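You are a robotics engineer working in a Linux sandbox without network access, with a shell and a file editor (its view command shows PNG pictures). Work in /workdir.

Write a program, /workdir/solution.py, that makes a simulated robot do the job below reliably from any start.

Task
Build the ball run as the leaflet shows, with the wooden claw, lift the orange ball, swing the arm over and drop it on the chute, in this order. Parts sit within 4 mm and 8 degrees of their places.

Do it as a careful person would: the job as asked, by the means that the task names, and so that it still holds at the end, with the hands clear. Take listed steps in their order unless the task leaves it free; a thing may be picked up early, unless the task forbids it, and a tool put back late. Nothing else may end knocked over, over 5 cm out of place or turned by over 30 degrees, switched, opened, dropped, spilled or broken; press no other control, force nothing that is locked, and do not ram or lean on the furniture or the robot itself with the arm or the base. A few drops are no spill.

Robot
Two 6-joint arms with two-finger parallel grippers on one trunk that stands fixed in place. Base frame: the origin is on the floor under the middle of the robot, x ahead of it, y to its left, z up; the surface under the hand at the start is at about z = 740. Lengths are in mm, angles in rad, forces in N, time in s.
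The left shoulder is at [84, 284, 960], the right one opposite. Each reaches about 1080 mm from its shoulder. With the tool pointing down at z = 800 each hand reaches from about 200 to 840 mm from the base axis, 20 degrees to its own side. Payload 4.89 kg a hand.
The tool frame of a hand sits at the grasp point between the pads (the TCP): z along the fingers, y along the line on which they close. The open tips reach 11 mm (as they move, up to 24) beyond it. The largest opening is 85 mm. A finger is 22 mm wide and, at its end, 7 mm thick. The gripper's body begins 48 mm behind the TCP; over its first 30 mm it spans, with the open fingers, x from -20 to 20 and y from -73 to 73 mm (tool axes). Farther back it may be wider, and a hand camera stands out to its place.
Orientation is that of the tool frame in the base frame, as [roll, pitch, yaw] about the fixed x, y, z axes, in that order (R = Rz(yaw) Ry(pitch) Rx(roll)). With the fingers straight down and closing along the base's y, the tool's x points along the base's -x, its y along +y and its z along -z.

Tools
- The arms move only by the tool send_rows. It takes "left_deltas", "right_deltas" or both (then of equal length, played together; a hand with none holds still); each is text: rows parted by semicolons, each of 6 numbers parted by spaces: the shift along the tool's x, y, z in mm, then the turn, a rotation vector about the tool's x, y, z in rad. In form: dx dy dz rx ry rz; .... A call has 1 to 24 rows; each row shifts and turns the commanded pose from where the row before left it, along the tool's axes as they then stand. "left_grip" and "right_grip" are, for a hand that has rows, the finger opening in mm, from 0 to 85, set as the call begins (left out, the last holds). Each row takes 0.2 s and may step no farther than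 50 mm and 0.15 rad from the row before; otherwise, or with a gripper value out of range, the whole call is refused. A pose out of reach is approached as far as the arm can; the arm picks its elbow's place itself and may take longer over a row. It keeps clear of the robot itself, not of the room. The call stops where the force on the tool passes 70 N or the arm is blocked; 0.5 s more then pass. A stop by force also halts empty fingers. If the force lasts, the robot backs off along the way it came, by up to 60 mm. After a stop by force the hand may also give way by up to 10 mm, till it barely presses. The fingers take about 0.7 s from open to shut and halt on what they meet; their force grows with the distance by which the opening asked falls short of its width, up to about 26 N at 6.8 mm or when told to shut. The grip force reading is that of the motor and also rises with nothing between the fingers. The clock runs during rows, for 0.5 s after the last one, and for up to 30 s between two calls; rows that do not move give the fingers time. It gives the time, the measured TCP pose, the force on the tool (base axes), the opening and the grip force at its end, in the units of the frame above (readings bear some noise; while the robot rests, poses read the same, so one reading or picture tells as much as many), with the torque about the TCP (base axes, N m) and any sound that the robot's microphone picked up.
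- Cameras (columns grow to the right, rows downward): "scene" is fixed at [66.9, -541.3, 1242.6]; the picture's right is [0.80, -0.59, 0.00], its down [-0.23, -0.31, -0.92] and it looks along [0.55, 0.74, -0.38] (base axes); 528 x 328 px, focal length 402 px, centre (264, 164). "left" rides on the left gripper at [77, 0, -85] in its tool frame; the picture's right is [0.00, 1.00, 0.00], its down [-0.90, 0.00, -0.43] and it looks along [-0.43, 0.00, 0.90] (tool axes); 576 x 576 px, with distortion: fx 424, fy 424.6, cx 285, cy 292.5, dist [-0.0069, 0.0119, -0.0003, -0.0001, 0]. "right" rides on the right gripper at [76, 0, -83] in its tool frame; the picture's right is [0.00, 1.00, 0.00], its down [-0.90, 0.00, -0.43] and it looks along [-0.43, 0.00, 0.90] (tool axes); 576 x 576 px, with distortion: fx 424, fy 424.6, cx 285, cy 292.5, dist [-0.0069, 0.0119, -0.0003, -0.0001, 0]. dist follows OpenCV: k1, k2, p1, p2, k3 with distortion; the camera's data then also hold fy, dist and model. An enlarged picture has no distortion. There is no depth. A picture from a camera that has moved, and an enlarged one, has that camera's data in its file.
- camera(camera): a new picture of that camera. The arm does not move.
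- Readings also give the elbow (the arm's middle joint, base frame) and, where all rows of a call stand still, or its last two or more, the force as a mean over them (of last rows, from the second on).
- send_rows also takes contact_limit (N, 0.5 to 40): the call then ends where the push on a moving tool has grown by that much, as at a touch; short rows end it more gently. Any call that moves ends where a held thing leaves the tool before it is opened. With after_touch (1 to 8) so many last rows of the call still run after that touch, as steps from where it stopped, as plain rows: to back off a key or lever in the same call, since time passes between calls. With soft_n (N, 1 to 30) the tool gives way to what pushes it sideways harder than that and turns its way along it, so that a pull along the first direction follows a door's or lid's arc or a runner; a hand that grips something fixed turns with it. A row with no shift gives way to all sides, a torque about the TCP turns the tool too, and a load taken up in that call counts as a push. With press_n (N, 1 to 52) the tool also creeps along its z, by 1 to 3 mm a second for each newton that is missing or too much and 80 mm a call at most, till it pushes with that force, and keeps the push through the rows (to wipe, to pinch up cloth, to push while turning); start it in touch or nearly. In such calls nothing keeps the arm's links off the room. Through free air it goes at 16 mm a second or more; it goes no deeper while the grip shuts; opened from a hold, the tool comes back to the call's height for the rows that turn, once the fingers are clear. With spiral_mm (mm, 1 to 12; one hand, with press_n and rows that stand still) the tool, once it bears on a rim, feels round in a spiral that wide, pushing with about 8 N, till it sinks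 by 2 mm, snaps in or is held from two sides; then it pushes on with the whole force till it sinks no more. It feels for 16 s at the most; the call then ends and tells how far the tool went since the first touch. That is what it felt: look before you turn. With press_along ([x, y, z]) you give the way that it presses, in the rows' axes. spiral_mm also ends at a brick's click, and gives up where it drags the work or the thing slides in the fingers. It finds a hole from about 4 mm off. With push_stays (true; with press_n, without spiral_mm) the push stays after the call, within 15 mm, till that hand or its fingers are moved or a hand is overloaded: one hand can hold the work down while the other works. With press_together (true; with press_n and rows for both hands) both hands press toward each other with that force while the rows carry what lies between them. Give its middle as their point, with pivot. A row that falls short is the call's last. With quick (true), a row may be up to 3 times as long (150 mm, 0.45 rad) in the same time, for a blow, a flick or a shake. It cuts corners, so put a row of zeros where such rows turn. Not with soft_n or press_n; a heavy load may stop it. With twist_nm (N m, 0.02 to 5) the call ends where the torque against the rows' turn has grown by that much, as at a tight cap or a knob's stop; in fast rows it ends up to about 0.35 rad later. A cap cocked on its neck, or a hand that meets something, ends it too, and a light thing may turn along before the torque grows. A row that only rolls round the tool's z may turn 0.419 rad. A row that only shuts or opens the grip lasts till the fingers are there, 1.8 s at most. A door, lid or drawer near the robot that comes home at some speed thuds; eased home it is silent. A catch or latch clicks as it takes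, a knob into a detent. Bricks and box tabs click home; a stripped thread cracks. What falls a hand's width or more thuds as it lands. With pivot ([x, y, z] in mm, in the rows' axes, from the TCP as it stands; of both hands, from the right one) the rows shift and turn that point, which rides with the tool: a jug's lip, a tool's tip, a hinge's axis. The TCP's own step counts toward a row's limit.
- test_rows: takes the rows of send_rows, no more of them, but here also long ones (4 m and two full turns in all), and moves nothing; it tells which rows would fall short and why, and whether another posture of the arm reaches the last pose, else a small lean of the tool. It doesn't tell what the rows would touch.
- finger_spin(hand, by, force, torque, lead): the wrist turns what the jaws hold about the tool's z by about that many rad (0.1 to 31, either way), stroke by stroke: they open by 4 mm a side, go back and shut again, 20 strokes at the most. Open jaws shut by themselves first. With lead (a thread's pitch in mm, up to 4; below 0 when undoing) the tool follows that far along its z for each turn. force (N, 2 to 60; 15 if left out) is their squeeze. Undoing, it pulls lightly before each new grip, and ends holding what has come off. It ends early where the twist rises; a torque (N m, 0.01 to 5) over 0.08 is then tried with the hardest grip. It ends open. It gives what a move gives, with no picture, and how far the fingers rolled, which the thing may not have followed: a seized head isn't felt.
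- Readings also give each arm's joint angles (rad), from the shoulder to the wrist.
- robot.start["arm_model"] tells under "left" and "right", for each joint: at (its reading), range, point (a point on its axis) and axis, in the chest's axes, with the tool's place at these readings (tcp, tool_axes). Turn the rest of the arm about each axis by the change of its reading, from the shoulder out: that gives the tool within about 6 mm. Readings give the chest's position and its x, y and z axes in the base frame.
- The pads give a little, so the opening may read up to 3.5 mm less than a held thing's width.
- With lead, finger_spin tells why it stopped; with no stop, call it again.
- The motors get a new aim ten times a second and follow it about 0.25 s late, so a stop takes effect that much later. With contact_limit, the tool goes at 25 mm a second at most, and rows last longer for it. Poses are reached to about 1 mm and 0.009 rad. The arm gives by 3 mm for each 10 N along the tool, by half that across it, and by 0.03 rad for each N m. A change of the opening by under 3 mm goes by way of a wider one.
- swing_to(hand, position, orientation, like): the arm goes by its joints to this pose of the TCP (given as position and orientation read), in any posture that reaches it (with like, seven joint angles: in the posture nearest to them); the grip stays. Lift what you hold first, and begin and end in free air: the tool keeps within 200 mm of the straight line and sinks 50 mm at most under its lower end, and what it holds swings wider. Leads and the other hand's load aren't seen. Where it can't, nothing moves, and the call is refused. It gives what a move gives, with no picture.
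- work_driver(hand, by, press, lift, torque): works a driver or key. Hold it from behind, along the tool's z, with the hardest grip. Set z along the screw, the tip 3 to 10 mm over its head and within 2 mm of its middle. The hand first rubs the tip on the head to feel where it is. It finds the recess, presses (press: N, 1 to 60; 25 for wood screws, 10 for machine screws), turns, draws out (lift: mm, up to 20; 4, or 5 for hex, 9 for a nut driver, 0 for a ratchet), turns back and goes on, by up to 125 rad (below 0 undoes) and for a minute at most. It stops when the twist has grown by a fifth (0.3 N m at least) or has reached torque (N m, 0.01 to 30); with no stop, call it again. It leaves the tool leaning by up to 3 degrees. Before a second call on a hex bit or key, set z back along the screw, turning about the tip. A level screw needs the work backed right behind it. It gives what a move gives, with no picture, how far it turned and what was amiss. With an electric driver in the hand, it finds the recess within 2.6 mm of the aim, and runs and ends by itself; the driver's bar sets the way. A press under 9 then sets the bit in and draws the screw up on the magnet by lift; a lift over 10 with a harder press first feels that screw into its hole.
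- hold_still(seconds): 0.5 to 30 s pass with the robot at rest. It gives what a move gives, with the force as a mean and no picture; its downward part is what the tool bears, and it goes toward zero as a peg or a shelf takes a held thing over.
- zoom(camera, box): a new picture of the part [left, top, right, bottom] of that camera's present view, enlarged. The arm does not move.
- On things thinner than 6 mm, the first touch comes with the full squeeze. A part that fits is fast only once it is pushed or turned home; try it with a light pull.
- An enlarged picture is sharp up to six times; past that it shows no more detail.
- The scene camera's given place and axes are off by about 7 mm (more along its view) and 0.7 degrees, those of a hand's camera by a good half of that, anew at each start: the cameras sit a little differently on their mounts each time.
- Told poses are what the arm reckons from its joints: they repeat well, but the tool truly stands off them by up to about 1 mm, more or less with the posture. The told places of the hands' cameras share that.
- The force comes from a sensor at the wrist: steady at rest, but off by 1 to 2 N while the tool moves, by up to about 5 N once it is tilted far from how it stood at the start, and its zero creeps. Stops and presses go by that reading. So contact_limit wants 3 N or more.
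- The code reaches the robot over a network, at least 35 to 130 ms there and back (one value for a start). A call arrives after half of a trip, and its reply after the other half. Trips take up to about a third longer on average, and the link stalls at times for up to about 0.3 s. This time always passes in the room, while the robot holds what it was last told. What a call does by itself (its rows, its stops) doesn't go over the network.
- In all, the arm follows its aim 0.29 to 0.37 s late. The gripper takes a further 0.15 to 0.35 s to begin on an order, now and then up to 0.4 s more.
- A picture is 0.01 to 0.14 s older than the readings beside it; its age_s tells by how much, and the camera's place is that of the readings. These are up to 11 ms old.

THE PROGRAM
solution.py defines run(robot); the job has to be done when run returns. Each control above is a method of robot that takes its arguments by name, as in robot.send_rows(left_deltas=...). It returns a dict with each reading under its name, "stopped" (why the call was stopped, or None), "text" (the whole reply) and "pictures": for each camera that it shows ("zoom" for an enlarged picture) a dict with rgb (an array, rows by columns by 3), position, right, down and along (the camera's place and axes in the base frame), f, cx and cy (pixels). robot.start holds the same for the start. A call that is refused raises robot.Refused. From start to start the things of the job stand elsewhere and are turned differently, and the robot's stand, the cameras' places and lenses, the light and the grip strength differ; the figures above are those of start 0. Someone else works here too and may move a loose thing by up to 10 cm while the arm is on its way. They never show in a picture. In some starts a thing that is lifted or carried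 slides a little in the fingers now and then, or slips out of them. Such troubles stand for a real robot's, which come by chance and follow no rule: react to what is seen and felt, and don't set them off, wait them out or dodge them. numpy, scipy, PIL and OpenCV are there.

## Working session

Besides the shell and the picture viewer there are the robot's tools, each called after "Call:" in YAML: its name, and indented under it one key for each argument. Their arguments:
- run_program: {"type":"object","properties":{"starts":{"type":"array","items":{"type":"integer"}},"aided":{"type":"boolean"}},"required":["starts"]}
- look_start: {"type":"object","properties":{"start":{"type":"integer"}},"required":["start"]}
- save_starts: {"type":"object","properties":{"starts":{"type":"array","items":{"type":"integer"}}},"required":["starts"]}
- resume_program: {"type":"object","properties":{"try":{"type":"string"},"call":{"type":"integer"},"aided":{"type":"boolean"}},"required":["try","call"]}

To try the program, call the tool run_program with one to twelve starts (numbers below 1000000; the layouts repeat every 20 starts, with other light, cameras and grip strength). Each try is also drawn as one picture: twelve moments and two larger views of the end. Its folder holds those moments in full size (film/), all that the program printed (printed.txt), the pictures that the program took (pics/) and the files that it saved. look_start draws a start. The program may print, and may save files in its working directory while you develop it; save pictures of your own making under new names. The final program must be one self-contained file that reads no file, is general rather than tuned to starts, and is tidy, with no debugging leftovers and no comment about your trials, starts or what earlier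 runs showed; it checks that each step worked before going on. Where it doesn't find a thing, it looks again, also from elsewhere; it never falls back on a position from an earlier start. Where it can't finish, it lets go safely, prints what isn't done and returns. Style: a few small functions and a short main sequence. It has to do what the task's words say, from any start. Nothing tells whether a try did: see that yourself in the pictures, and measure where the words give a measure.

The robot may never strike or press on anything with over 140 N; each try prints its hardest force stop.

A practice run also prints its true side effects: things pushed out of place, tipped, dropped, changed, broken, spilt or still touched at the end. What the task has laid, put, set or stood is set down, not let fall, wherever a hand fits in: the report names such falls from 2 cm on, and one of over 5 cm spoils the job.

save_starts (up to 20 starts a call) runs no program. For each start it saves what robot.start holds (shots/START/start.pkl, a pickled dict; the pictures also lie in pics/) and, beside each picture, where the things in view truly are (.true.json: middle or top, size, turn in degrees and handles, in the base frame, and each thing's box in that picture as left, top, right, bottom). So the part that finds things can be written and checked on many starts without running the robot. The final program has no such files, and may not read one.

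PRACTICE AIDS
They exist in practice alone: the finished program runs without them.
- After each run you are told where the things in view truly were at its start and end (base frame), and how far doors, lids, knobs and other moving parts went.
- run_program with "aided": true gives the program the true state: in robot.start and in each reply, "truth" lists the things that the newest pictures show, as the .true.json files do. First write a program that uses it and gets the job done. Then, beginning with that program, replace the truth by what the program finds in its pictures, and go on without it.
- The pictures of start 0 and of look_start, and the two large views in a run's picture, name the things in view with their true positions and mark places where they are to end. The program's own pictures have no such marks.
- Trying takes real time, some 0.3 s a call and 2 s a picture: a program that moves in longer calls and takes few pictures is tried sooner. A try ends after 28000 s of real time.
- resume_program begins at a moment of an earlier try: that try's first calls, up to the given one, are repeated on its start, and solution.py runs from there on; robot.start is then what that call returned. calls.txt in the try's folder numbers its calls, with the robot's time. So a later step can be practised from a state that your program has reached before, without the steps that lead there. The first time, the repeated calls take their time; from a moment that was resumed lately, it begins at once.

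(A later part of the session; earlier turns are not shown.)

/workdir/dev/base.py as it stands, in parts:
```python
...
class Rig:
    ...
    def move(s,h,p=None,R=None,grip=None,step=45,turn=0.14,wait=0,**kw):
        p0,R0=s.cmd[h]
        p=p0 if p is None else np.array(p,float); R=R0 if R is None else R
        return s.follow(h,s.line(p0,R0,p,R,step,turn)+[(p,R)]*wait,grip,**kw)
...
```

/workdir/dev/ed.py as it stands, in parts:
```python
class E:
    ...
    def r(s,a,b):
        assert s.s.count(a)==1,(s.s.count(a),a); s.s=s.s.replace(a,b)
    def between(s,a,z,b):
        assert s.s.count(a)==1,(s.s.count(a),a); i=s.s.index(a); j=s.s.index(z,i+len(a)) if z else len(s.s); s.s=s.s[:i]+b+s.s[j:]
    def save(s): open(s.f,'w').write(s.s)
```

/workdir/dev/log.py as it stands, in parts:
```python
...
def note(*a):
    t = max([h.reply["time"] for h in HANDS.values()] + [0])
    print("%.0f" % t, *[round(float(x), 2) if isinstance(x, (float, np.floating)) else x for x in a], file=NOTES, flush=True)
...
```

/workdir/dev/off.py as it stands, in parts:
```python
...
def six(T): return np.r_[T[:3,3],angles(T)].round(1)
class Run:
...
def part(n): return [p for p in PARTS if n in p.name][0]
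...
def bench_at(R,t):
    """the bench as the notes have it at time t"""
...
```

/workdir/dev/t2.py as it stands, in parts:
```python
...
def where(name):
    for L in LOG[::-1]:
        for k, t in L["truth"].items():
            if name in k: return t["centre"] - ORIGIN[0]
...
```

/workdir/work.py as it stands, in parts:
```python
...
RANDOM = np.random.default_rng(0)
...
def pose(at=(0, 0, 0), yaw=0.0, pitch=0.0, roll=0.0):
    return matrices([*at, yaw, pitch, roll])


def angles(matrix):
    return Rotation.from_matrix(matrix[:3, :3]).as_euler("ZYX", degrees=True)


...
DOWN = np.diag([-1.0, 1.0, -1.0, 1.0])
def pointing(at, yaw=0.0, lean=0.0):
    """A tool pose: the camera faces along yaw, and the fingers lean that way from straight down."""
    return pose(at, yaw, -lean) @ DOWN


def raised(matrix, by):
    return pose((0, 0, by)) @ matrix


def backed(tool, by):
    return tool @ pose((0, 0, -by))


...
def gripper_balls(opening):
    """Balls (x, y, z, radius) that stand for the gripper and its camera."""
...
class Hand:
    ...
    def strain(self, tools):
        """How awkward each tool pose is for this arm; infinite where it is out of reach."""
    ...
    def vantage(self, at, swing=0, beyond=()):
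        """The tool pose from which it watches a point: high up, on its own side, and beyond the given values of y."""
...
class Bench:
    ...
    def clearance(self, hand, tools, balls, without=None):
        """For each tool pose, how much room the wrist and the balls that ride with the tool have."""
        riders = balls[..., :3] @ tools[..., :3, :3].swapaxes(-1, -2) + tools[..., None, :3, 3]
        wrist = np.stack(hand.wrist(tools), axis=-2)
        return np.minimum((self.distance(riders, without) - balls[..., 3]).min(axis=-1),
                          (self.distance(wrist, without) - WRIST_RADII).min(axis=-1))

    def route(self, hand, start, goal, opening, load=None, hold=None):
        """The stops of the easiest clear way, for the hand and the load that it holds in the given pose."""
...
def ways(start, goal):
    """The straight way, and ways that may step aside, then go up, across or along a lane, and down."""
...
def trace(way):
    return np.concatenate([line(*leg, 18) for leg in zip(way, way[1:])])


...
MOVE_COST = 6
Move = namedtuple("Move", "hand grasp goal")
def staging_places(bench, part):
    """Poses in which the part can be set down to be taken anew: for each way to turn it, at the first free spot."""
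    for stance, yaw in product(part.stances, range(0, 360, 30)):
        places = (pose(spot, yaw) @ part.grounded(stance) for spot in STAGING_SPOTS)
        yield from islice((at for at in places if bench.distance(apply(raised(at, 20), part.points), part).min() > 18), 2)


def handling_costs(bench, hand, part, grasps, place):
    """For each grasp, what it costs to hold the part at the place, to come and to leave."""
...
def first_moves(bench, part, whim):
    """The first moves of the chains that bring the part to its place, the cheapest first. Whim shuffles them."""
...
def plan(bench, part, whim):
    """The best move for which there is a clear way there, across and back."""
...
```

```bash
cd /workdir; sed -n 760,1030p work.py; cat dev/log.py dev/t3.py dev/t5.py dev/n.sh; cat /tmp/q9.py
```

```text
    bench.seen = {part: raised(pose(spot), part.half[2]) for part, spot in zip(boards, RACK)}
    for part in PARTS[::-1]:
        if part not in boards:
            locate(bench, part)


# ---------------------------------------------------------------- planning grasps

STAGING_SPOTS = [(-310, -130, TABLE), (-310, -240, TABLE), (-320, -40, TABLE), (-380, -160, TABLE), (-150, -120, 0)]
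WORKING_RANGE = {"left": (-260, 600), "right": (-900, 45)}
MOVE_COST = 6
Move = namedtuple("Move", "hand grasp goal")


def staging_places(bench, part):
    """Poses in which the part can be set down to be taken anew: for each way to turn it, at the first free spot."""
    for stance, yaw in product(part.stances, range(0, 360, 30)):
        places = (pose(spot, yaw) @ part.grounded(stance) for spot in STAGING_SPOTS)
        yield from islice((at for at in places if bench.distance(apply(raised(at, 20), part.points), part).min() > 18), 2)


def handling_costs(bench, hand, part, grasps, place):
    """For each grasp, what it costs to hold the part at the place, to come and to leave."""
    tools = place @ np.array([grasp.tool for grasp in grasps])
    around = np.array([tools, raised(tools, 25), *(backed(tools, by) for by in (20, 45, 70, 130))])
    crowding = (hand.side * tools[:, 1, 2] - 0.3).clip(0) * 8
    costs = hand.strain(around).max(axis=0) + crowding + (hand is bench.left)
    low, high = WORKING_RANGE[hand.name]
    possible = np.isfinite(costs) & (low < place[1, 3] < high)
    balls = np.array([gripper_balls(grasp.opening) for grasp in grasps])
    room = np.zeros(len(grasps))
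    room[possible] = bench.clearance(hand, around[:, possible], balls[possible], part).min(axis=0)
    return np.where(room > 1, costs + (8 - room).clip(0) / 3, np.inf)


def first_moves(bench, part, whim):
    """The first moves of the chains that bring the part to its place, the cheapest first. Whim shuffles them."""
    grasps = [grasp._replace(tool=turn @ grasp.tool) for turn, grasp in product(part.symmetries, part.grasps())]
    holds = list(product(bench.hands, grasps))
    fees = np.array([MOVE_COST + grasp.cost for _, grasp in holds]) + RANDOM.uniform(0, whim, len(holds))
    places, costs = [], []
    for more, limit in (([bench.seen[part], *part.place @ part.symmetries], 2 * MOVE_COST),
                        (list(staging_places(bench, part)), np.inf)):
        places += more
        costs += [np.concatenate([handling_costs(bench, hand, part, grasps, at) for hand in bench.hands]) for at in more]
        remaining = np.array([0 if part.seated(at) else np.inf for at in places])
        for _ in range(5):
            onward = costs + remaining[:, None]
            through = costs + fees + onward.min(axis=0)
            remaining[1:] = np.minimum(remaining, through.min(axis=1))[1:]
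        for best in through[0].argsort()[:12]:
            if through[0, best] < limit:
                note("plan", through[0, best], holds[best][0].name, holds[best][1].opening, six(places[0] @ holds[best][1].tool @ DOWN).round(), "->", six(places[onward[:, best].argmin()] @ holds[best][1].tool @ DOWN).round())
                yield Move(*holds[best], places[onward[:, best].argmin()])


def plan(bench, part, whim):
    """The best move for which there is a clear way there, across and back."""
    for move in first_moves(bench, part, whim):
        hand, grasp, goal = move
        origin, end = bench.seen[part] @ grasp.tool, goal @ grasp.tool
        with suppress(Trouble):
            bench.route(hand, hand.tool, backed(origin, 130), grasp.opening)
            bench.route(hand, raised(origin, 25), raised(end, part.depth + 18), grasp.width, part, inv(grasp.tool))
            bench.route(hand, backed(end, 80), hand.vantage(goal[:3, 3]), 85)
            return move
    raise Trouble(f"no grasp fits the {part.name}")


# ---------------------------------------------------------------- building

def pick(bench, hand, part, grasp):
    """Takes the part, if a last look shows it still there, and lifts it free."""
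    at = bench.seen[part]
    tool = at @ grasp.tool
    hand.go(backed(tool, 45), step=30)
    if not shows(part, bench.glance(part), at, FAINTLY_SEEN):
        raise Trouble(f"the {part.name} has been moved")
    hand.touch(backed(tool, -grasp.feel), 4)
    depth = (inv(tool) @ hand.tool)[2, 3]
    if depth < (-2 if grasp.feel else -5):
        raise Trouble(f"the fingers met something on their way to the {part.name}")
    if grasp.feel:
        hand.settle(backed(tool, -max(depth - 1 - tip_length(grasp.width) + tip_length(grasp.opening), 0)))
    hand.squeeze(grasp.width)
    note(" grip", depth, hand.read("opening"), hand.read("contact_force"), true(part.name))
    if not hand.holds(grasp.width):
        raise Trouble(f"the fingers missed the {part.name}")
    hold = inv(hand.tool) @ at
    hand.go(raised(hand.tool, 25), step=12)
    bench.seen[part] = hand.tool @ hold


def carry(bench, hand, part, goal):
    tool = goal @ inv(bench.seen[part]) @ hand.tool
    bench.travel(hand, raised(tool, part.depth + 18), load=part, watched=goal[:3, 3])


def find_hold(bench, hand, part, grasp):
    """Looks how the part hangs in the fingers, in which it may have slid."""
    if not hand.holds(grasp.width):
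        raise Trouble(f"the {part.name} slipped out")
    at = bench.seen[part]
    views = bench.glance(part)
    match = refine(part, views, at, lambda spots: np.tanh(norm(spots - at[:3, 3], axis=-1) / 6) ** 2 / 25)
    note(" glance", views[0].index, match.support, six(match.pose), "was", six(at), true(part.name))
    return inv(hand.tool) @ (match.pose if match.support > 0.08 and shows(part, views, match.pose, PARTLY_SEEN) else at)


def set_down(bench, hand, part, grasp, goal):
    """Lowers the held part until it bears. Where it has to fit in and bears too early, it feels round for the way."""
    for tries_left in (2, 1, 0):
        hold = find_hold(bench, hand, part, grasp)
        tool = goal @ inv(hold)
        hand.settle(raised(tool, part.depth + 4))
        hand.touch(raised(tool, -12), 4, 2)
        note(" touch", hand.tool[:3, 3] - tool[:3, 3], true(part.name))
        if part.seated(goal) and hand.tool[2, 3] > tool[2, 3] + 2.5:
            hand.follow([hand.tool] * 3, press_n=6, spiral_mm=4, press_along=list(-hand.tool[2, :3]))
            note(" spiral", hand.tool[:3, 3] - tool[:3, 3], true(part.name))
        if not (part.seated(goal) and hand.tool[2, 3] > tool[2, 3] + 4 and tries_left):
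            break
        hand.go(raised(hand.tool, 18), step=12)
        bench.seen[part] = hand.tool @ hold
    bench.seen[part] = goal


def shift(bench, part, move):
    """Moves the part to its place or to a staging place. After trouble, it puts back what it still holds."""
    hand, grasp, goal = move
    origin = bench.seen[part] @ grasp.tool
    bench.travel(hand, backed(origin, 130), grasp.opening, watched=bench.seen[part][:3, 3])
    try:
        pick(bench, hand, part, grasp)
        carry(bench, hand, part, goal)
        set_down(bench, hand, part, grasp, goal)
    except Trouble:
        hand.touch(hand.tool)
        if hand.holds(grasp.width):
            with suppress(Trouble):
                bench.travel(hand, raised(origin, 25), load=part)
            hand.touch(raised(hand.tool, -150), 4)
        raise
    finally:
        hand.release(grasp.opening)


def fit(bench, part):
    """Works on the part until it is seen to sit in its place."""
    failures = 0
    for attempt in range(14):
        locate(bench, part)
        at = bench.seen[part]
        if part.seated(at):
            return
        try:
            shift(bench, part, plan(bench, part, 3 * failures + attempt / 3))
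        except Trouble as trouble:
            note("TROUBLE", trouble, true(part.name))
        failures = failures + 1 if within(bench.seen[part], at, 30, 30) else 0
    raise Trouble(f"the {part.name} would not go into its place")


# ---------------------------------------------------------------- working the crane

def orange_area(views, at, radius):
    """How many square mm of the ball's colour the best view shows round a point."""
    areas = []
    for view in views:
        red, green, blue = cv2.GaussianBlur(np.float32(view.rgb), (0, 0), 1.5).transpose(2, 0, 1)
        rows, columns = np.nonzero((red > 70) & (green < 0.5 * red) & (green - blue > 0.15 * (red - blue)))
        scale = view.focal / norm(view.camera[:3, 3] - at)
        areas.append(np.sum(norm(np.c_[columns, rows] - view.project(at), axis=1) < radius * scale) / scale ** 2)
    note(" orange", at, np.array(areas))
    return max(areas)


def read_crane(bench):
    """Measures the crane's angles. Gives the views."""
    middle = np.array([-60, -60, 130])
    bench.face(bench.left, middle)
    bench.face(bench.right, middle - (0, 110, 0))
    views = [hand.look(middle, 340) for hand in bench.hands]

    def best(part, frame, states, blur):
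        shares = scorer(part, views, middle, blur)(np.array([frame(state) for state in states]))
        return states[shares.argmax()], shares.max()

    state, _ = best(BOOM, Crane.boom, [Crane(*pair, 0) for pair in product(range(0, 91, 2), range(0, 37, 2))], 2)
    offsets = product(np.arange(-2.5, 2.6, 0.25), repeat=2)
    state, share = best(BOOM, Crane.boom, [Crane(state.swing + a, state.lift + b, 0) for a, b in offsets], 0.6)
    bench.crane, _ = best(LEVER, Crane.lever, [state._replace(claw=claw) for claw in np.arange(-2, 25, 0.5)], 1)
    note("crane", views[0].index, bench.crane, share, _, true("turret", "boom", "wooden claw", "orange ball"))
    if share < PARTLY_SEEN:
        raise Trouble("the crane is not to be made out")
    return views


def take_handle(hand, width):
    """Shuts the fingers on a handle, then gives way along their line until they no longer push it."""
    unloaded = hand.force()
    hand.squeeze(width)
    for _ in range(3):
        push = (hand.force() - unloaded) @ hand.tool[:3, 1]
        note(" push", push)
        if abs(push) > 1.2:
            hand.follow([hand.tool @ pose((0, np.clip(push / 4, -2, 2), 0))] * 2)
    return hand.holds(width)


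def move_handle(bench, goal):
    """Takes the red handle to work the claw, or else the blue one, and leads it along its arc."""
    hand, start = bench.left, bench.crane
    handle, width = (Crane.red, 13) if goal.claw != start.claw else (Crane.blue, 16)
    hand.go(backed(handle(start), 90), 36)
    hand.go(backed(handle(start), 28), step=25)
    try:
        if not hand.touch(handle(start)) and take_handle(hand, width):
            given_way = pose((hand.tool - handle(start))[:3, 3])
            note(" shut", given_way[:3, 3], true("turret", "boom", "wooden claw"))
            states = np.linspace(start, goal, int(np.abs(np.subtract(goal, start)).max() / 3) + 3)
            hand.follow([given_way @ handle(Crane(*state)) for state in states], contact_limit=15)
        note(" handle", hand.read("opening"), hand.read("contact_force"), true("turret", "boom", "wooden claw"))
    finally:
        hand.release(36)


def set_crane(bench, joint, angle, tolerance, lag=0.0, **others):
    """Works one joint of the crane until it is seen to stand at the angle. Gives the last views."""
    aim = angle + lag
    for _ in range(4):
        with suppress(Trouble):
            move_handle(bench, bench.crane._replace(**{joint: aim}, **others))
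        views = read_crane(bench)
        miss = angle - getattr(bench.crane, joint)
        if abs(miss) <= tolerance:
            return views
        aim = angle + lag + np.clip(miss, -3, 3)
    raise Trouble(f"the crane's {joint} would not go to {angle} degrees")


def expect_ball(views, at, radius, where):
    if orange_area(views, at, radius) < 60:
        raise Trouble(f"the ball is not {where}")


def lift_ball(bench):
    expect_ball(read_crane(bench), TEE, 14, "on its tee")
    set_crane(bench, "claw", 22, 3)
    set_crane(bench, "lift", 0, 1.8, lag=-1, swing=-1)
    set_crane(bench, "claw", 0, 3, lag=-1)
    views = set_crane(bench, "lift", 32, 2, lag=0.5)
    expect_ball(views, apply(bench.crane.boom(), BALL_IN_BOOM), 18, "in the claw")


def swing_over(bench):
    views = set_crane(bench, "swing", 90, 1.5, lag=4.5)
    expect_ball(views, apply(bench.crane.boom(), BALL_IN_BOOM), 18, "in the claw")


def drop_ball(bench):
    set_crane(bench, "claw", 22, 5)
    cup = PARTS[3].place[:3, 3] + (0, 0, 10)
    expect_ball(bench.watch(cup, 160), cup, 40, "in the tape roll at the run's end")

import pickle, sys, time
np.set_printoptions(precision=2, suppress=True, linewidth=220)
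LOG = []
ORIGIN = []
NOTES = open('notes.txt', 'w')
HANDS = {}
def note(*a):
    t = max([h.reply["time"] for h in HANDS.values()] + [0])
    print("%.0f" % t, *[round(float(x), 2) if isinstance(x, (float, np.floating)) else x for x in a], file=NOTES, flush=True)
def six(T): return np.r_[T[:3, 3], angles(T)].round(1)
def truths():
    r = max((h.reply for h in HANDS.values()), key=lambda r: r["time"])
    return {t["name"]: t for t in r.get("truth", [])}
def true(*names):
    T = truths()
    if not T: return ""
    o = ORIGIN[0]
    return "TRUE " + " ".join(str(t["now"]) if "now" in t else "%s y%d t%d" % ((t["centre"] - o).astype(int), t["yaw"], t["tilt"]) for n in names for k, t in T.items() if n in k)
_init, _look, _follow = Hand.__init__, Hand.look, Hand.follow
def init(s, robot, name, reply): _init(s, robot, name, reply); HANDS[name] = s; reply.pop("arm_model", 0); ORIGIN.extend(np.array(t["centre"]) + (170, 0, -50) for t in reply.get("truth", []) if t["name"] == "orange ball")
def look(s, *a, **k):
    v = _look(s, *a, **k); f = sys._getframe(1); tag = []
    while f and f.f_code.co_name != "run": tag.append(f.f_code.co_name); f = f.f_back
    LOG.append(dict(tag="/".join(tag[::-1]), hand=s.name, time=s.reply["time"], focal=v.focal, centre=v.centre, told=v.told, camera=v.camera,
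        tools={n: h.tool for n, h in HANDS.items()}, openings={n: h.read("opening") for n, h in HANDS.items()}, frame=s.frame, mount=s.mount, truth=truths()))
    v.index = len(LOG) - 1
    return v
def follow(s, poses, grip=None, **o):
    try: return _follow(s, poses, grip, **o)
    finally:
        ex = {k: s.reply.pop(k) for k in list(s.reply) if not k.startswith(("left", "right", "chest", "stopped")) and k not in ("text", "time", "truth", "pictures") and "so far" not in k}
        if s.reply["stopped"] or ex: note("  .", s.name, s.tool[:3, 3].round(1), s.read("opening"), (s.reply["stopped"] or "").split(": ", 1)[-1][:60], ex or "")
Hand.__init__, Hand.look, Hand.follow = init, look, follow
def save():
    pickle.dump(dict(log=LOG, origin=ORIGIN, cal={n: (h.frame, h.mount) for n, h in HANDS.items()}), open("log.pkl", "wb"))
def run(robot):
    try:
        bench = Bench(robot); survey(bench)
        for part in PARTS: fit(bench, part)
        lift_ball(bench); swing_over(bench); drop_ball(bench); note("DONE")
    except Trouble as e: note("GAVE UP", e); print(e)
    finally: save()
# deliberate drops, to practise the recovery
DROP = dict(left=None, todo=set(), rng=None)
_f2, _carry, _travel = Hand.follow, carry, Bench.travel
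def follow2(s, poses, grip=None, **o):
    if DROP["left"] is not None and s is DROP["hand"]:
        d = np.cumsum(norm(np.diff(np.array([s.tool, *poses])[:, :3, 3], axis=0), axis=1))
        if d[-1] >= DROP["left"]:
            k = max(int(np.searchsorted(d, DROP["left"])) - 3, 0); DROP["left"] = None
            if k: _f2(s, poses[:k])
            let_fall(s, poses[k:k + 4])
        DROP["left"] -= d[-1]
    return _f2(s, poses, grip, **o)
def let_fall(s, poses):
    _f2(s, poses, s.read("opening") + 8); _f2(s, [s.tool] * 3); note("DROPPED at", s.tool[:3, 3].round()); s.grip(0)
    raise Trouble("dropped on purpose")
def carry(bench, hand, part, goal):
    armed = part in DROP["todo"] and part.seated(goal)
    if armed:
        DROP["todo"].discard(part); DROP["hand"] = hand
        DROP["left"] = DROP["rng"].uniform(0.05, 1.4) * gap(bench.seen[part], goal)[0]
    try: _carry(bench, hand, part, goal)
    finally: DROP["left"] = None
    if armed:
        hand.go(pose((*DROP["rng"].normal(0, 4, 2), DROP["rng"].uniform(0, 25))) @ hand.tool); let_fall(hand, [hand.tool] * 3)
Hand.follow = follow2
def run(robot):
    DROP["rng"] = np.random.default_rng(int(np.asarray(robot.start["pictures"]["left"]["rgb"], int).sum()) + SEED)
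    DROP["todo"] = {PARTS[i] for i in WHICH}
    try:
        bench = Bench(robot); survey(bench)
        for part in PARTS:
            try: fit(bench, part); note("FITTED", part.name, true(part.name))
            except Trouble as e: note("FAILED", e, true(part.name))
        if CRANE: lift_ball(bench); swing_over(bench); drop_ball(bench); note("DONE")
    except Trouble as e: note("GAVE UP", e); print(e)
    finally: save()
#!/bin/bash
# n.sh notesfile [pattern] : compact notes
grep -a "${2:-.}" $1/notes.txt | sed 's/np.float64//g;s/Crane//;s/swing=//;s/lift=//;s/claw=//;s/[(),]//g;s/  */ /g;s/\[ /[/g;s/ \]/]/g;s/; the c[a-z ]*/ /;s/the force on the tool changed by as much as was asked/TOUCH/' | cut -c1-${3:-170}
import sys,time; sys.path.insert(0,'/workdir/dev')
from off import *
for s,t in ((52,176),(52,835),(49,929),(44,622),(49,410),(49,712),(49,175)):
    R=Run('runs/015_start%d'%s); b=bench_at(R,t); p=b.part; print(s,p.name,six(b.seen[p]))
    for k in range(5):
        for h in b.hands:
            T=h.frame@h.vantage(b.seen[p][:3,3]); h.reply[h.name+'_position']=T[:3,3]; h.reply[h.name+'_orientation']=np.radians(angles(T))[::-1]
        t0=time.time()
        try: m=plan(b,p,0)
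        except Trouble as e: print(e); break
        b.seen[p]=m.goal; print('      %.0f s'%(time.time()-t0))
        if p.seated(m.goal): break
```

```bash
cd /workdir; cat dev/off.py; cat dev/ed.py; nproc; ls runs | tail -20
```

```text
"""offline helpers"""
import sys, glob, pickle, numpy as np, cv2, types
sys.path.insert(0,'/workdir')
import work as W
from work import *
np.set_printoptions(precision=2,suppress=True,linewidth=200)
def six(T): return np.r_[T[:3,3],angles(T)].round(1)
class Run:
    def __init__(s,d):
        s.dir=d; D=pickle.load(open(d+'/log.pkl','rb')); s.log=D['log']; s.cal=D['cal']; s.origin=D['origin'][0] if D['origin'] else None
        s.files=sorted(glob.glob(d+'/pics/*_zoom.png'),key=lambda f:int(f.split('/')[-1].split('_')[0]))[-len(s.log):]
    def view(s,i,cal=True):
        L=s.log[i]; t=L['told']
        pic=dict(rgb=cv2.imread(s.files[i])[:,:,::-1].copy(),f=L['focal'],cx=L['centre'][0],cy=L['centre'][1],position=t[:3,3],right=t[:3,0],down=t[:3,1],along=t[:3,2])
        f,m=s.cal[L['hand']] if cal else (L['frame'],L['mount'])
        v=W.View(pic,types.SimpleNamespace(frame=f,mount=m)); v.index=i; v.log=L; return v
    def idx(s,tag,hand=None): return [i for i,L in enumerate(s.log) if tag in L['tag'] and hand in (None,L['hand'])]
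    def true(s,i,name):
        for k,t in s.log[i]['truth'].items():
            if name in k: return np.array(t['centre'])-s.origin,t.get('yaw'),t.get('tilt')
def part(n): return [p for p in PARTS if n in p.name][0]
def draw(v,p=None,T=None,sc=1.0,txt=''):
    im=cv2.resize(v.rgb[:,:,::-1],None,fx=sc,fy=sc,interpolation=cv2.INTER_CUBIC if sc>1 else cv2.INTER_AREA).copy()
    if p is not None and T is not None:
        e=p.edges; eye=apply(inv(T),v.camera[:3,3]); f=sum(((eye-e[:,0])*e[:,k]).sum(1)>0 for k in (2,3)); ok=(f>=e[:,4,0])&(f<=e[:,4,1])
        for u in v.project(apply(T,e[ok,0])): cv2.circle(im,tuple(np.clip(np.round(((u+.5)*sc-.5)*16),-1e6,1e6).astype(int).tolist()),12,(255,255,0),-1,cv2.LINE_AA,4)
    im=cv2.rotate(im,cv2.ROTATE_180); cv2.putText(im,txt,(4,14),0,.45,(0,255,0),1); return im
def tile(ims,cols,out='/tmp/a.png'):
    ims=list(ims)+[np.zeros_like(ims[0])]*(-len(ims)%cols)
    cv2.imwrite(out,np.vstack([np.hstack(ims[i:i+cols]) for i in range(0,len(ims),cols)]))
def tilt(T): return np.degrees(np.arccos(np.clip(T[2,2],-1,1)))
def ortho(v,T,xr,yr,sc,grid=10):
    xs=np.arange(xr[0],xr[1],1/sc);ys=np.arange(yr[1],yr[0],-1/sc)
    P=apply(T,np.stack([*np.meshgrid(xs,ys),np.zeros((len(ys),len(xs)))],-1)); uv=v.project(P).astype(np.float32)
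    im=cv2.remap(v.rgb[:,:,::-1],uv[...,0],uv[...,1],cv2.INTER_CUBIC); im=(255*(im/255.)**0.7).astype(np.uint8); o=im.copy()
    X=range(int(np.ceil(xr[0]/grid))*grid,xr[1],grid);Y=range(int(np.ceil(yr[0]/grid))*grid,yr[1],grid)
    for x in X: u=int(round((x-xr[0])*sc));cv2.line(o,(u,0),(u,9999),(255,255,0),1)
    for y in Y: u=int(round((yr[1]-y)*sc));cv2.line(o,(0,u),(9999,u),(255,255,0),1)
    im=cv2.addWeighted(im,.7,o,.3,0)
    for x in X: cv2.putText(im,str(x),(int((x-xr[0])*sc)-8,10),0,.35,(0,255,255))
    for y in Y: cv2.putText(im,str(y),(0,int((yr[1]-y)*sc)+4),0,.35,(0,255,255))
    return im
def boxes(v,B,sc=1.5):
    im=cv2.resize(v.rgb[:,:,::-1],None,fx=sc,fy=sc,interpolation=cv2.INTER_CUBIC).copy()
    for lo,hi in B:
        C=np.array(list(product(*zip(lo,hi))),float); U=np.clip(v.project(C)*sc,-1e4,1e4).astype(int)
        for i in range(8):
            for b in (1,2,4):
                if not i&b: cv2.line(im,tuple(U[i].tolist()),tuple(U[i|b].tolist()),(255,255,0),1,cv2.LINE_AA)
    return cv2.rotate(im,cv2.ROTATE_180)
import re
W.note=lambda *a: print('   ',*[round(float(x),2) if isinstance(x,(float,np.floating)) else x for x in a]); W.six=six; W.true=lambda *a:''
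def bench_at(R,t):
    """the bench as the notes have it at time t"""
    s=int(R.dir.split('start')[1]); b=Bench(types.SimpleNamespace(start=pickle.load(open('/workdir/shots/%d/start.pkl'%(s%20),'rb'))))
    for h in b.hands: h.frame,h.mount=R.cal[h.name]
    b.seen={p:raised(pose(q),p.half[2]) for p,q in zip([p for p in PARTS if isinstance(p,Board)],RACK)}
    for l in open(R.dir+'/notes.txt'):
        m=re.match(r'(\d+) inspect (\D+) (\d+) (\S+) \[(.*?)\]',l)
        if m and int(m[1])<=t and float(m[4])>=.26: b.part=part(m[2]); b.i=int(m[3]); b.seen[b.part]=b.part.plain(matrices(np.array(m[5].split(),float)))
    return b
class E:
    def __init__(s,f='/workdir/work.py'): s.f=f; s.s=open(f).read()
    def r(s,a,b):
        assert s.s.count(a)==1,(s.s.count(a),a); s.s=s.s.replace(a,b)
    def between(s,a,z,b):
        assert s.s.count(a)==1,(s.s.count(a),a); i=s.s.index(a); j=s.s.index(z,i+len(a)) if z else len(s.s); s.s=s.s[:i]+b+s.s[j:]
    def save(s): open(s.f,'w').write(s.s)
2
013_start21
013_start42
013_start43
013_start44
013_start46
013_start47
013_start48
013_start51
013_start52
014_start21
014_start51
014_start52
015_start21
015_start43
015_start44
015_start45
015_start49
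015_start52
015_start53
015_start56
```

```bash
cd /workdir; cat > /tmp/q10.py <<'E'
import sys,time; sys.path.insert(0,'/workdir/dev')
from off import *
R=Run('runs/015_start52'); b=bench_at(R,835); p=b.part; print(p.name,six(b.seen[p]))
for q,a in b.seen.items(): print(q.name,six(a))
grasps=[g._replace(tool=t@g.tool) for t,g in product(p.symmetries,p.grasps())]
h=b.right
tools=b.seen[p]@np.array([g.tool for g in grasps])
st=h.strain(tools)
c=handling_costs(b,h,p,grasps,b.seen[p])
for g,T,s_,c_ in zip(grasps,tools,st,c):
    if T[2,2]<-0.25 and g.width==6 or np.isfinite(c_):
        print(g.width,g.opening,six(T@DOWN),s_,c_, b.clearance(h,T[None],gripper_balls(g.opening),p))
E
python3 /tmp/q10.py
```

```text
backstop [ -87.9 -544.7   28.5  131.8  -89.8   48.4]
tall trestle [ -87.6 -433.5   37.8    0.8   79.3   -0.5]
middle trestle [  -0.4 -235.1   44.1 -179.6    0.2    0. ]
short trestle [   0.6 -304.8   39.7    0.    -0.1   -0.2]
backstop [ -87.9 -544.7   28.5  131.8  -89.8   48.4]
chute [-146.3 -269.6   19.9 -124.8    0.1    0.2]
tape roll [   0.7 -375.1   33.5    0.     0.     0. ]
6 20 [ -41.6 -544.5   25.6  179.9  -59.9    0.3] inf inf [-39.47]
6 20 [ -41.6 -544.5   25.6 -179.9  -39.9    0.2] inf inf [-53.92]
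6 20 [ -85.  -544.6   53.5 -179.9  -21.9    0.2] inf inf [-12.17]
6 20 [ -85.  -544.6   53.5 -179.8   -7.9    0.2] inf inf [28.31]
6 20 [ -85.  -544.6   53.5 -179.9  -35.9    0.2] inf inf [-35.62]
6 20 [ -85.  -544.6   53.5 -180.   -49.9    0.2] inf inf [-52.73]
6 20 [ -85.  -544.6   53.5  179.9  -61.9    0.3] inf inf [-61.69]
6 20 [ -85.  -544.6   53.5 -179.8   10.1    0.2] inf inf [28.15]
6 20 [ -85.  -544.6   53.5 -179.7   30.1    0.2] inf inf [28.13]
6 20 [ -85.  -544.6   53.5 -179.6   50.1    0.2] inf inf [30.69]
6 20 [-134.2 -544.9   31.4 -179.4   68.1    0.4] inf inf [-38.63]
6 20 [-134.2 -544.9   31.4 -179.6   54.1    0.3] inf inf [0.62]
6 20 [-134.2 -544.9   31.4 -179.7   40.1    0.2] inf inf [-0.94]
6 20 [-134.2 -544.9   31.4 -179.7   28.1    0.2] inf inf [-2.1]
6 20 [ -41.7 -544.5   31.6   -0.2   67.9   -0.4] 2.0653041198718873 inf [-21.35]
6 20 [ -41.7 -544.5   31.6   -0.    53.9   -0.3] 1.3161441646366137 inf [-60.92]
6 20 [ -41.7 -544.5   31.6    0.1   39.9   -0.2] 0.7249037326241639 inf [-53.93]
6 20 [ -41.7 -544.5   31.6    0.1   27.9   -0.2] 0.35481164449011104 inf [-31.54]
6 20 [-134.1 -544.9   25.4    0.5  -60.1   -0.3] 1.7076189970858526 inf [-7.87]
6 20 [-134.1 -544.9   25.4    0.3  -40.1   -0.2] 0.7445903791697295 inf [-2.1]
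6 20 [ -91.  -544.6   53.5    0.3  -22.1   -0.2] 0.22413165836389692 0.22434796462298437 [27.81]
6 20 [ -91.  -544.6   53.5    0.2   -8.1   -0.2] 0.030258496818906265 0.03026985486609076 [28.28]
6 20 [ -91.  -544.6   53.5    0.3  -36.1   -0.2] 0.5993007137901228 0.6049093149009014 [28.62]
6 20 [ -91.  -544.6   53.5    0.4  -50.1   -0.2] 1.1595969103290094 inf [26.]
6 20 [ -91.  -544.6   53.5    0.5  -62.1   -0.3] 1.7862018115095535 inf [2.83]
6 20 [ -91.  -544.6   53.5    0.2    9.9   -0.2] 0.04450576823769342 0.04450576823769342 [28.15]
6 20 [ -91.  -544.6   53.5    0.1   29.9   -0.2] 0.4075714692542366 inf [-33.58]
6 20 [ -91.  -544.6   53.5    0.    49.9   -0.2] 1.130516845701341 inf [-46.73]
```

```bash
cd /workdir; cat > /tmp/e.py <<'E'
import sys; sys.path.insert(0,'/workdir/dev')
from ed import E
e=E()
e.between('def first_moves(','def plan(','''def first_moves(bench, part, whim):
    """The first moves of the chains that bring the part to its place, the cheapest first. Whim shuffles them.

    The tables of costs run over places, hands, the part's symmetries and its grasps.
    """
    grasps = [grasp._replace(tool=turn @ grasp.tool) for turn, grasp in product(part.symmetries, part.grasps())]
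    shape = (len(bench.hands), len(part.symmetries), -1)
    fees = np.reshape([MOVE_COST + grasp.cost + RANDOM.uniform(0, whim) for grasp in grasps * len(bench.hands)], shape)
    places, costs = [], []
    for more, limit in (([bench.seen[part], part.place], 2 * MOVE_COST), (list(staging_places(bench, part)), np.inf)):
        places += more
        costs += [np.reshape([handling_costs(bench, hand, part, grasps, at) for hand in bench.hands], shape) for at in more]
        remaining = np.array([0 if at is part.place else np.inf for at in places])
        for _ in range(5):
            onward = costs + remaining[:, None, None, None]
            through = costs + fees + onward.min(axis=(0, 2), keepdims=True)
            remaining[2:] = through[2:].min(axis=(1, 2, 3))
        for best in through[0].argsort(axis=None)[:12]:
            hand, turn, kind = np.unravel_index(best, fees.shape)
            place, last_turn = divmod(onward[:, hand, :, kind].argmin(), len(part.symmetries))
            goal = places[place] @ part.symmetries[last_turn] @ inv(part.symmetries[turn])
            if through[0].flat[best] < limit:
                note("plan", through[0].flat[best], bench.hands[hand].name, grasps[best % len(grasps)].opening, six(places[0] @ grasps[best % len(grasps)].tool @ DOWN).round(), "->", six(goal @ grasps[best % len(grasps)].tool @ DOWN).round())
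                yield Move(bench.hands[hand], grasps[best % len(grasps)], goal)


''')
e.save()
E
python3 /tmp/e.py; python3 /tmp/q9.py
```

```text
52 tall trestle [ -87.5 -433.5   37.8    0.4   79.5   -1. ]
    plan 18.3 right 20 [ -96. -434.   66.    1.  -18.   -0.] -> [-313. -240.   49.    0.   -8.    0.]
      8 s
    plan 10.39 right 20 [-276. -240.   23.    0.   40.    0.] -> [  -3. -165.   83.    0.  -50.    0.]
      0 s
52 backstop [ -87.9 -544.7   28.5  131.8  -89.8   48.4]
    plan 18.25 right 20 [ -91. -545.   54.    0.  -22.   -0.] -> [-313. -242.   39.   30.  -22.    0.]
      8 s
    plan 10.78 right 20 [-270. -217.   17.   30.   40.   -0.] -> [  -3. -436.   96.    0.  -50.    0.]
    plan 10.78 right 20 [-270. -217.   17.   30.   40.   -0.] -> [  -3. -436.   96.    0.  -50.    0.]
    plan 18.26 right 20 [-313. -242.   39.   30.  -22.    0.] -> [-313. -242.   39.   30.  -22.    0.]
      12 s
    plan 10.78 right 20 [-270. -217.   17.   30.   40.   -0.] -> [  -3. -436.   96.    0.  -50.    0.]
    plan 10.78 right 20 [-270. -217.   17.   30.   40.   -0.] -> [  -3. -436.   96.    0.  -50.    0.]
    plan 18.26 right 20 [-313. -242.   39.   30.  -22.    0.] -> [-313. -242.   39.   30.  -22.    0.]
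      11 s
    plan 10.78 right 20 [-270. -217.   17.   30.   40.   -0.] -> [  -3. -436.   96.    0.  -50.    0.]
    plan 10.78 right 20 [-270. -217.   17.   30.   40.   -0.] -> [  -3. -436.   96.    0.  -50.    0.]
    plan 18.26 right 20 [-313. -242.   39.   30.  -22.    0.] -> [-313. -242.   39.   30.  -22.    0.]
      12 s
    plan 10.78 right 20 [-270. -217.   17.   30.   40.   -0.] -> [  -3. -436.   96.    0.  -50.    0.]
    plan 10.78 right 20 [-270. -217.   17.   30.   40.   -0.] -> [  -3. -436.   96.    0.  -50.    0.]
    plan 18.26 right 20 [-313. -242.   39.   30.  -22.    0.] -> [-313. -242.   39.   30.  -22.    0.]
      12 s
49 backstop [-106.5 -484.2   13.  -179.4  -21.8   90. ]
    plan 36.39 right 70 [-106. -449.   25.   97.   45.   10.] -> [  -4. -448.   85.   75.  -45.    0.]
      7 s
44 middle trestle [-310.3 -241.8   -9.8   29.6   -0.4   90.2]
    plan 25.39 right 78 [-306. -249.    9.  120.  -32.   -0.] -> [-294. -249.   38.  -30.   58.    0.]
      8 s
    plan 6.67 right 20 [-312. -243.   58.   60.  -22.    0.] -> [  -3. -235.   73.    0.  -22.    0.]
      1 s
49 middle trestle [-133.6 -233.4   32.3  177.7   86.3   -1.4]
    plan 18.12 right 20 [-162. -233.   37.  179.   36.   -0.] -> [-322.  -43.   58.   60.  -50.    0.]
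      8 s
    plan 6.6 right 20 [-322.  -43.   58.   60.  -22.    0.] -> [  -3. -235.   73.    0.  -22.    0.]
      0 s
49 short trestle [-319.9  -39.9  -10.3  -60.1   -0.2   90. ]
    plan 23.0 right 78 [-327.  -44.    8.   30.  -32.   -0.] -> [-361. -160.   33.    0.   58.    0.]
      8 s
    plan 7.19 right 20 [-380. -163.   48.   90.  -22.    0.] -> [  -3. -305.   63.    0.  -22.    0.]
      1 s
49 tall trestle [ -91.4 -318.1    8.3 -158.7    6.5   92. ]
    plan 25.33 right 78 [-106. -286.   25.  -71.  -22.    7.] -> [-362. -160.   70.    0.   70.    0.]
      8 s
    plan 7.21 right 20 [-380. -163.   68.   90.  -22.    0.] -> [  -3. -165.   83.    0.  -22.    0.]
      1 s
```

```bash
cd /workdir; cat > /tmp/q10.py <<'E'
import sys,time; sys.path.insert(0,'/workdir/dev')
from off import *
R=Run('runs/015_start52'); b=bench_at(R,835); p=b.part
h=b.right
for y,z in ((-436,96),(-305,63),(-165,83)):
  for lean in (-50,-40,-30,-10):
    T=pointing((-3,y,z),0,lean)
    print(y,lean,[round(float(b.clearance(h,X[None],gripper_balls(20)[-5:],p)[0])) for X in (T,raised(T,25),raised(T,60),raised(T,100),backed(T,80),backed(T,130),pose((-90,0,30))@T)])
E
python3 /tmp/q10.py
```

```text
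-436 -50 [-114, -121, -114, -78, -122, -90, -68]
-436 -40 [-79, -79, -79, -78, -95, -78, -47]
-436 -30 [-72, -78, -78, -76, -78, -64, -14]
-436 -10 [-20, -20, -16, -22, -30, -31, 64]
-305 -50 [-83, -106, -110, -107, -110, -109, -55]
-305 -40 [-98, -101, -101, -90, -112, -90, -23]
-305 -30 [-58, -58, -58, -58, -97, -68, 15]
-305 -10 [2, 11, 29, 29, 15, 11, 75]
-165 -50 [-56, -56, -33, 7, -52, -56, 3]
-165 -40 [-27, -20, 6, 21, -20, -32, 11]
-165 -30 [-5, 12, 17, 19, 17, -2, 28]
-165 -10 [7, 21, 43, 44, 35, 39, 77]
```

```bash
cd /workdir; cat > /tmp/q10.py <<'E'
import sys,time; sys.path.insert(0,'/workdir/dev')
from off import *
R=Run('runs/015_start52'); b=bench_at(R,835); p=b.part
def put():
    for h in b.hands:
        T=h.frame@h.vantage(b.seen[p][:3,3]); h.reply[h.name+'_position']=T[:3,3]; h.reply[h.name+'_orientation']=np.radians(angles(T))[::-1]
put(); m=plan(b,p,0); b.seen[p]=m.goal; put()
m=next(first_moves(b,p,0)); hand,grasp,goal=m
origin,end=b.seen[p]@grasp.tool,goal@grasp.tool
for a in [(hand, hand.tool, backed(origin, 130), grasp.opening),(hand, raised(origin, 25), raised(end, p.depth + 18), grasp.width, p, inv(grasp.tool)),(hand, backed(end, 80), hand.vantage(goal[:3, 3]), 85)]:
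    try: b.route(*a); print('ok')
    except Trouble as e:
        print(e, six(a[1]@DOWN), six(a[2]@DOWN))
        for way in sorted(ways(a[1],a[2]),key=partial(effort,None))[:3]:
            P=trace(way); print(hand.strain(P).round(1)); print(b.clearance(hand,P,gripper_balls(a[3]),a[4] if len(a)>4 else None).round())
E
python3 /tmp/q10.py
```

```text
    plan 18.25 right 20 [ -91. -545.   54.    0.  -22.   -0.] -> [-313. -242.   39.   30.  -22.    0.]
    plan 10.78 right 20 [-270. -217.   17.   30.   40.   -0.] -> [  -3. -436.   96.    0.  -50.    0.]
ok
the right hand has no clear way [-269.9 -216.9   42.    30.    40.    -0. ] [  -3.  -436.   122.5    0.   -50.     0. ]
[0.7 0.7 0.7 0.6 0.6 0.5 0.4 0.3 0.2 0.2 0.1 0.1 0.  0.  0.  0.  0.1 0.1 0.2 0.3 0.4 0.5 0.6 0.7 0.8 0.9 1.  1.  1.1 1.1 1.1]
[32. 32. 33. 32. 29. 26. 26. 29. 30. 16.  4.  6. 11. 15. 19. 27. 42. 43. 32. 27. 25. 25. 21. 22. 27. 34. 38. 35. 33. 32. 31.]
[0.8 0.8 0.8 0.8 0.8 0.8 0.8 0.8 0.8 0.8 0.7 0.7 0.7 0.6 0.6 0.5 0.4 0.3 0.2 0.2 0.1 0.1 0.  0.  0.  0.  0.1 0.1 0.2 0.3 0.4 0.5 0.6 0.7 0.8 0.9 1.  1.  1.1 1.1 1.1 1.1 1.1]
[32. 35. 40. 48. 59. 70. 80. 86. 87. 87. 88. 90. 93. 97. 99. 93. 85. 77. 69. 63. 61. 61. 61. 61. 61. 63. 69. 60. 52. 47. 42. 33. 27. 28. 32. 37. 41. 37. 34. 32. 31. 31. 31.]
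[0.8 0.8 0.8 0.8 0.8 0.8 0.8 0.8 0.8 0.8 0.7 0.6 0.4 0.3 0.1 0.1 0.  0.  0.  0.  0.  0.  0.  0.  0.  0.  0.  0.  0.  0.  0.  0.  0.  0.  0.  0.  0.  0.  0.  0.  0.  0.  0.  0.  0.  0.  0.  0.  0.
 0.  0.  0.  0.  0.1 0.2 0.3 0.5 0.6 0.8 1.  1.1 1.1 1.1 1.1]
[ 32.  35.  40.  48.  59.  70.  80.  86.  87.  87.  89.  92.  96. 102. 101. 101. 101. 101. 101. 101. 101. 100.  99.  96.  90.  82.  75.  68.  64.  62.  62.  62.  62.  62.  63.  69.  62.  52.  46.
  42.  33.  27.  22.  22.  19.  16.  14.  13.  11.  10.  12.  12.  13.  19.  28.  40.  40.  41.  41.  38.  33.  31.  31.  31.]
ok
```

```bash
cd /workdir; cat > /tmp/e.py <<'E'
import sys; sys.path.insert(0,'/workdir/dev')
from ed import E
e=E()
e.between('def first_moves(','def plan(','''def cheapest_chain(costs, fees):
    """The cost of the best chain of moves from the first place to the second, and the two ends of its first move.

    The table of costs runs over places, hands, the part's symmetries and its grasps; the ends are indices into it.
    """
    remaining = np.where(np.arange(len(costs)) == 1, 0, np.inf)
    for _ in range(5):
        onward = costs + remaining[:, None, None, None]
        through = costs + fees + onward.min(axis=(0, 2), keepdims=True)
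        remaining[2:] = through[2:].min(axis=(1, 2, 3))
    hand, turn, kind = np.unravel_index(through[0].argmin(), fees.shape)
    place, last_turn = divmod(onward[:, hand, :, kind].argmin(), fees.shape[1])
    return through[0].min(), (0, hand, turn, kind), (place, hand, last_turn, kind)


def first_moves(bench, part, whim):
    """Moves that bring the part to its place, or nearer to it, the cheapest first. Whim shuffles them."""
    kinds = list(part.grasps())
    grasps = [grasp._replace(tool=turn @ grasp.tool) for turn, grasp in product(part.symmetries, kinds)]
    shape = (len(bench.hands), len(part.symmetries), len(kinds))
    fees = RANDOM.uniform(MOVE_COST, MOVE_COST + whim, shape) + [grasp.cost for grasp in kinds]
    places, costs = [], np.empty((0, *shape))
    for more, limit in (([bench.seen[part], part.place], 2 * MOVE_COST), (list(staging_places(bench, part)), np.inf)):
        places += more
        added = [handling_costs(bench, hand, part, grasps, at) for at, hand in product(more, bench.hands)]
        costs = np.concatenate([costs, np.reshape(added, (-1, *shape))])
        for _ in range(12):
            cost, first, last = cheapest_chain(costs, fees)
            if cost >= limit:
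                break
            (_, hand, turn, kind), (place, _, last_turn, _) = first, last
            goal = places[place] @ part.symmetries[last_turn] @ inv(part.symmetries[turn])
            note("plan", cost, bench.hands[hand].name, kinds[kind].opening, six(places[0] @ part.symmetries[turn] @ kinds[kind].tool @ DOWN).round(), "->", six(goal @ part.symmetries[turn] @ kinds[kind].tool @ DOWN).round())
            yield Move(bench.hands[hand], grasps[turn * len(kinds) + kind], goal)
            costs[first] = costs[last] = np.inf


''')
e.r('''                needed = (tight + 0.15 * norm(poses[:, None, :3, 3] - ends[:, :3, 3], axis=-1)).min(axis=1)
''','''                from_ends = norm(poses[:, None, :3, 3] - ends[:, :3, 3], axis=-1)
                needed = (tight + 0.15 * (from_ends - 25).clip(0)).min(axis=1)
''')
e.save()
E
python3 /tmp/e.py; python3 /tmp/q9.py; cat work.py dev/log.py dev/t3.py > solution.py
```

```text
52 tall trestle [ -87.5 -433.5   37.8    0.4   79.5   -1. ]
    plan 18.3 right 20 [ -96. -434.   66.    1.  -18.   -0.] -> [-313. -240.   49.    0.   -8.    0.]
      8 s
    plan 10.39 right 20 [-276. -240.   23.    0.   40.    0.] -> [  -3. -165.   83.    0.  -50.    0.]
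      1 s
52 backstop [ -87.9 -544.7   28.5  131.8  -89.8   48.4]
    plan 18.25 right 20 [ -91. -545.   54.    0.  -22.   -0.] -> [-313. -242.   39.   30.  -22.    0.]
      8 s
    plan 10.78 right 20 [-270. -217.   17.   30.   40.   -0.] -> [  -3. -436.   96.    0.  -50.    0.]
      1 s
49 backstop [-106.5 -484.2   13.  -179.4  -21.8   90. ]
    plan 36.39 right 70 [-106. -449.   25.   97.   45.   10.] -> [  -4. -448.   85.   75.  -45.    0.]
      7 s
44 middle trestle [-310.3 -241.8   -9.8   29.6   -0.4   90.2]
    plan 25.39 right 78 [-306. -249.    9.  120.  -32.   -0.] -> [-294. -249.   38.  -30.   58.   -0.]
      8 s
    plan 6.67 right 20 [-312. -243.   58.   60.  -22.    0.] -> [  -3. -235.   73.    0.  -22.    0.]
      1 s
49 middle trestle [-133.6 -233.4   32.3  177.7   86.3   -1.4]
    plan 18.12 right 20 [-162. -233.   37.  179.   36.   -0.] -> [-322.  -43.   58.   60.  -50.    0.]
      7 s
    plan 6.6 right 20 [-322.  -43.   58.   60.  -22.    0.] -> [  -3. -235.   73.    0.  -22.    0.]
      0 s
49 short trestle [-319.9  -39.9  -10.3  -60.1   -0.2   90. ]
    plan 23.0 right 78 [-327.  -44.    8.   30.  -32.   -0.] -> [-361. -160.   33.    0.   58.    0.]
      7 s
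    plan 7.19 right 20 [-380. -163.   48.   90.  -22.    0.] -> [  -3. -305.   63.    0.  -22.    0.]
      1 s
49 tall trestle [ -91.4 -318.1    8.3 -158.7    6.5   92. ]
    plan 25.33 right 78 [-106. -286.   25.  -71.  -22.    7.] -> [-362. -160.   70.    0.   70.    0.]
      7 s
    plan 7.21 right 20 [-380. -163.   68.   90.  -22.    0.] -> [  -3. -165.   83.    0.  -22.    0.]
      1 s
```

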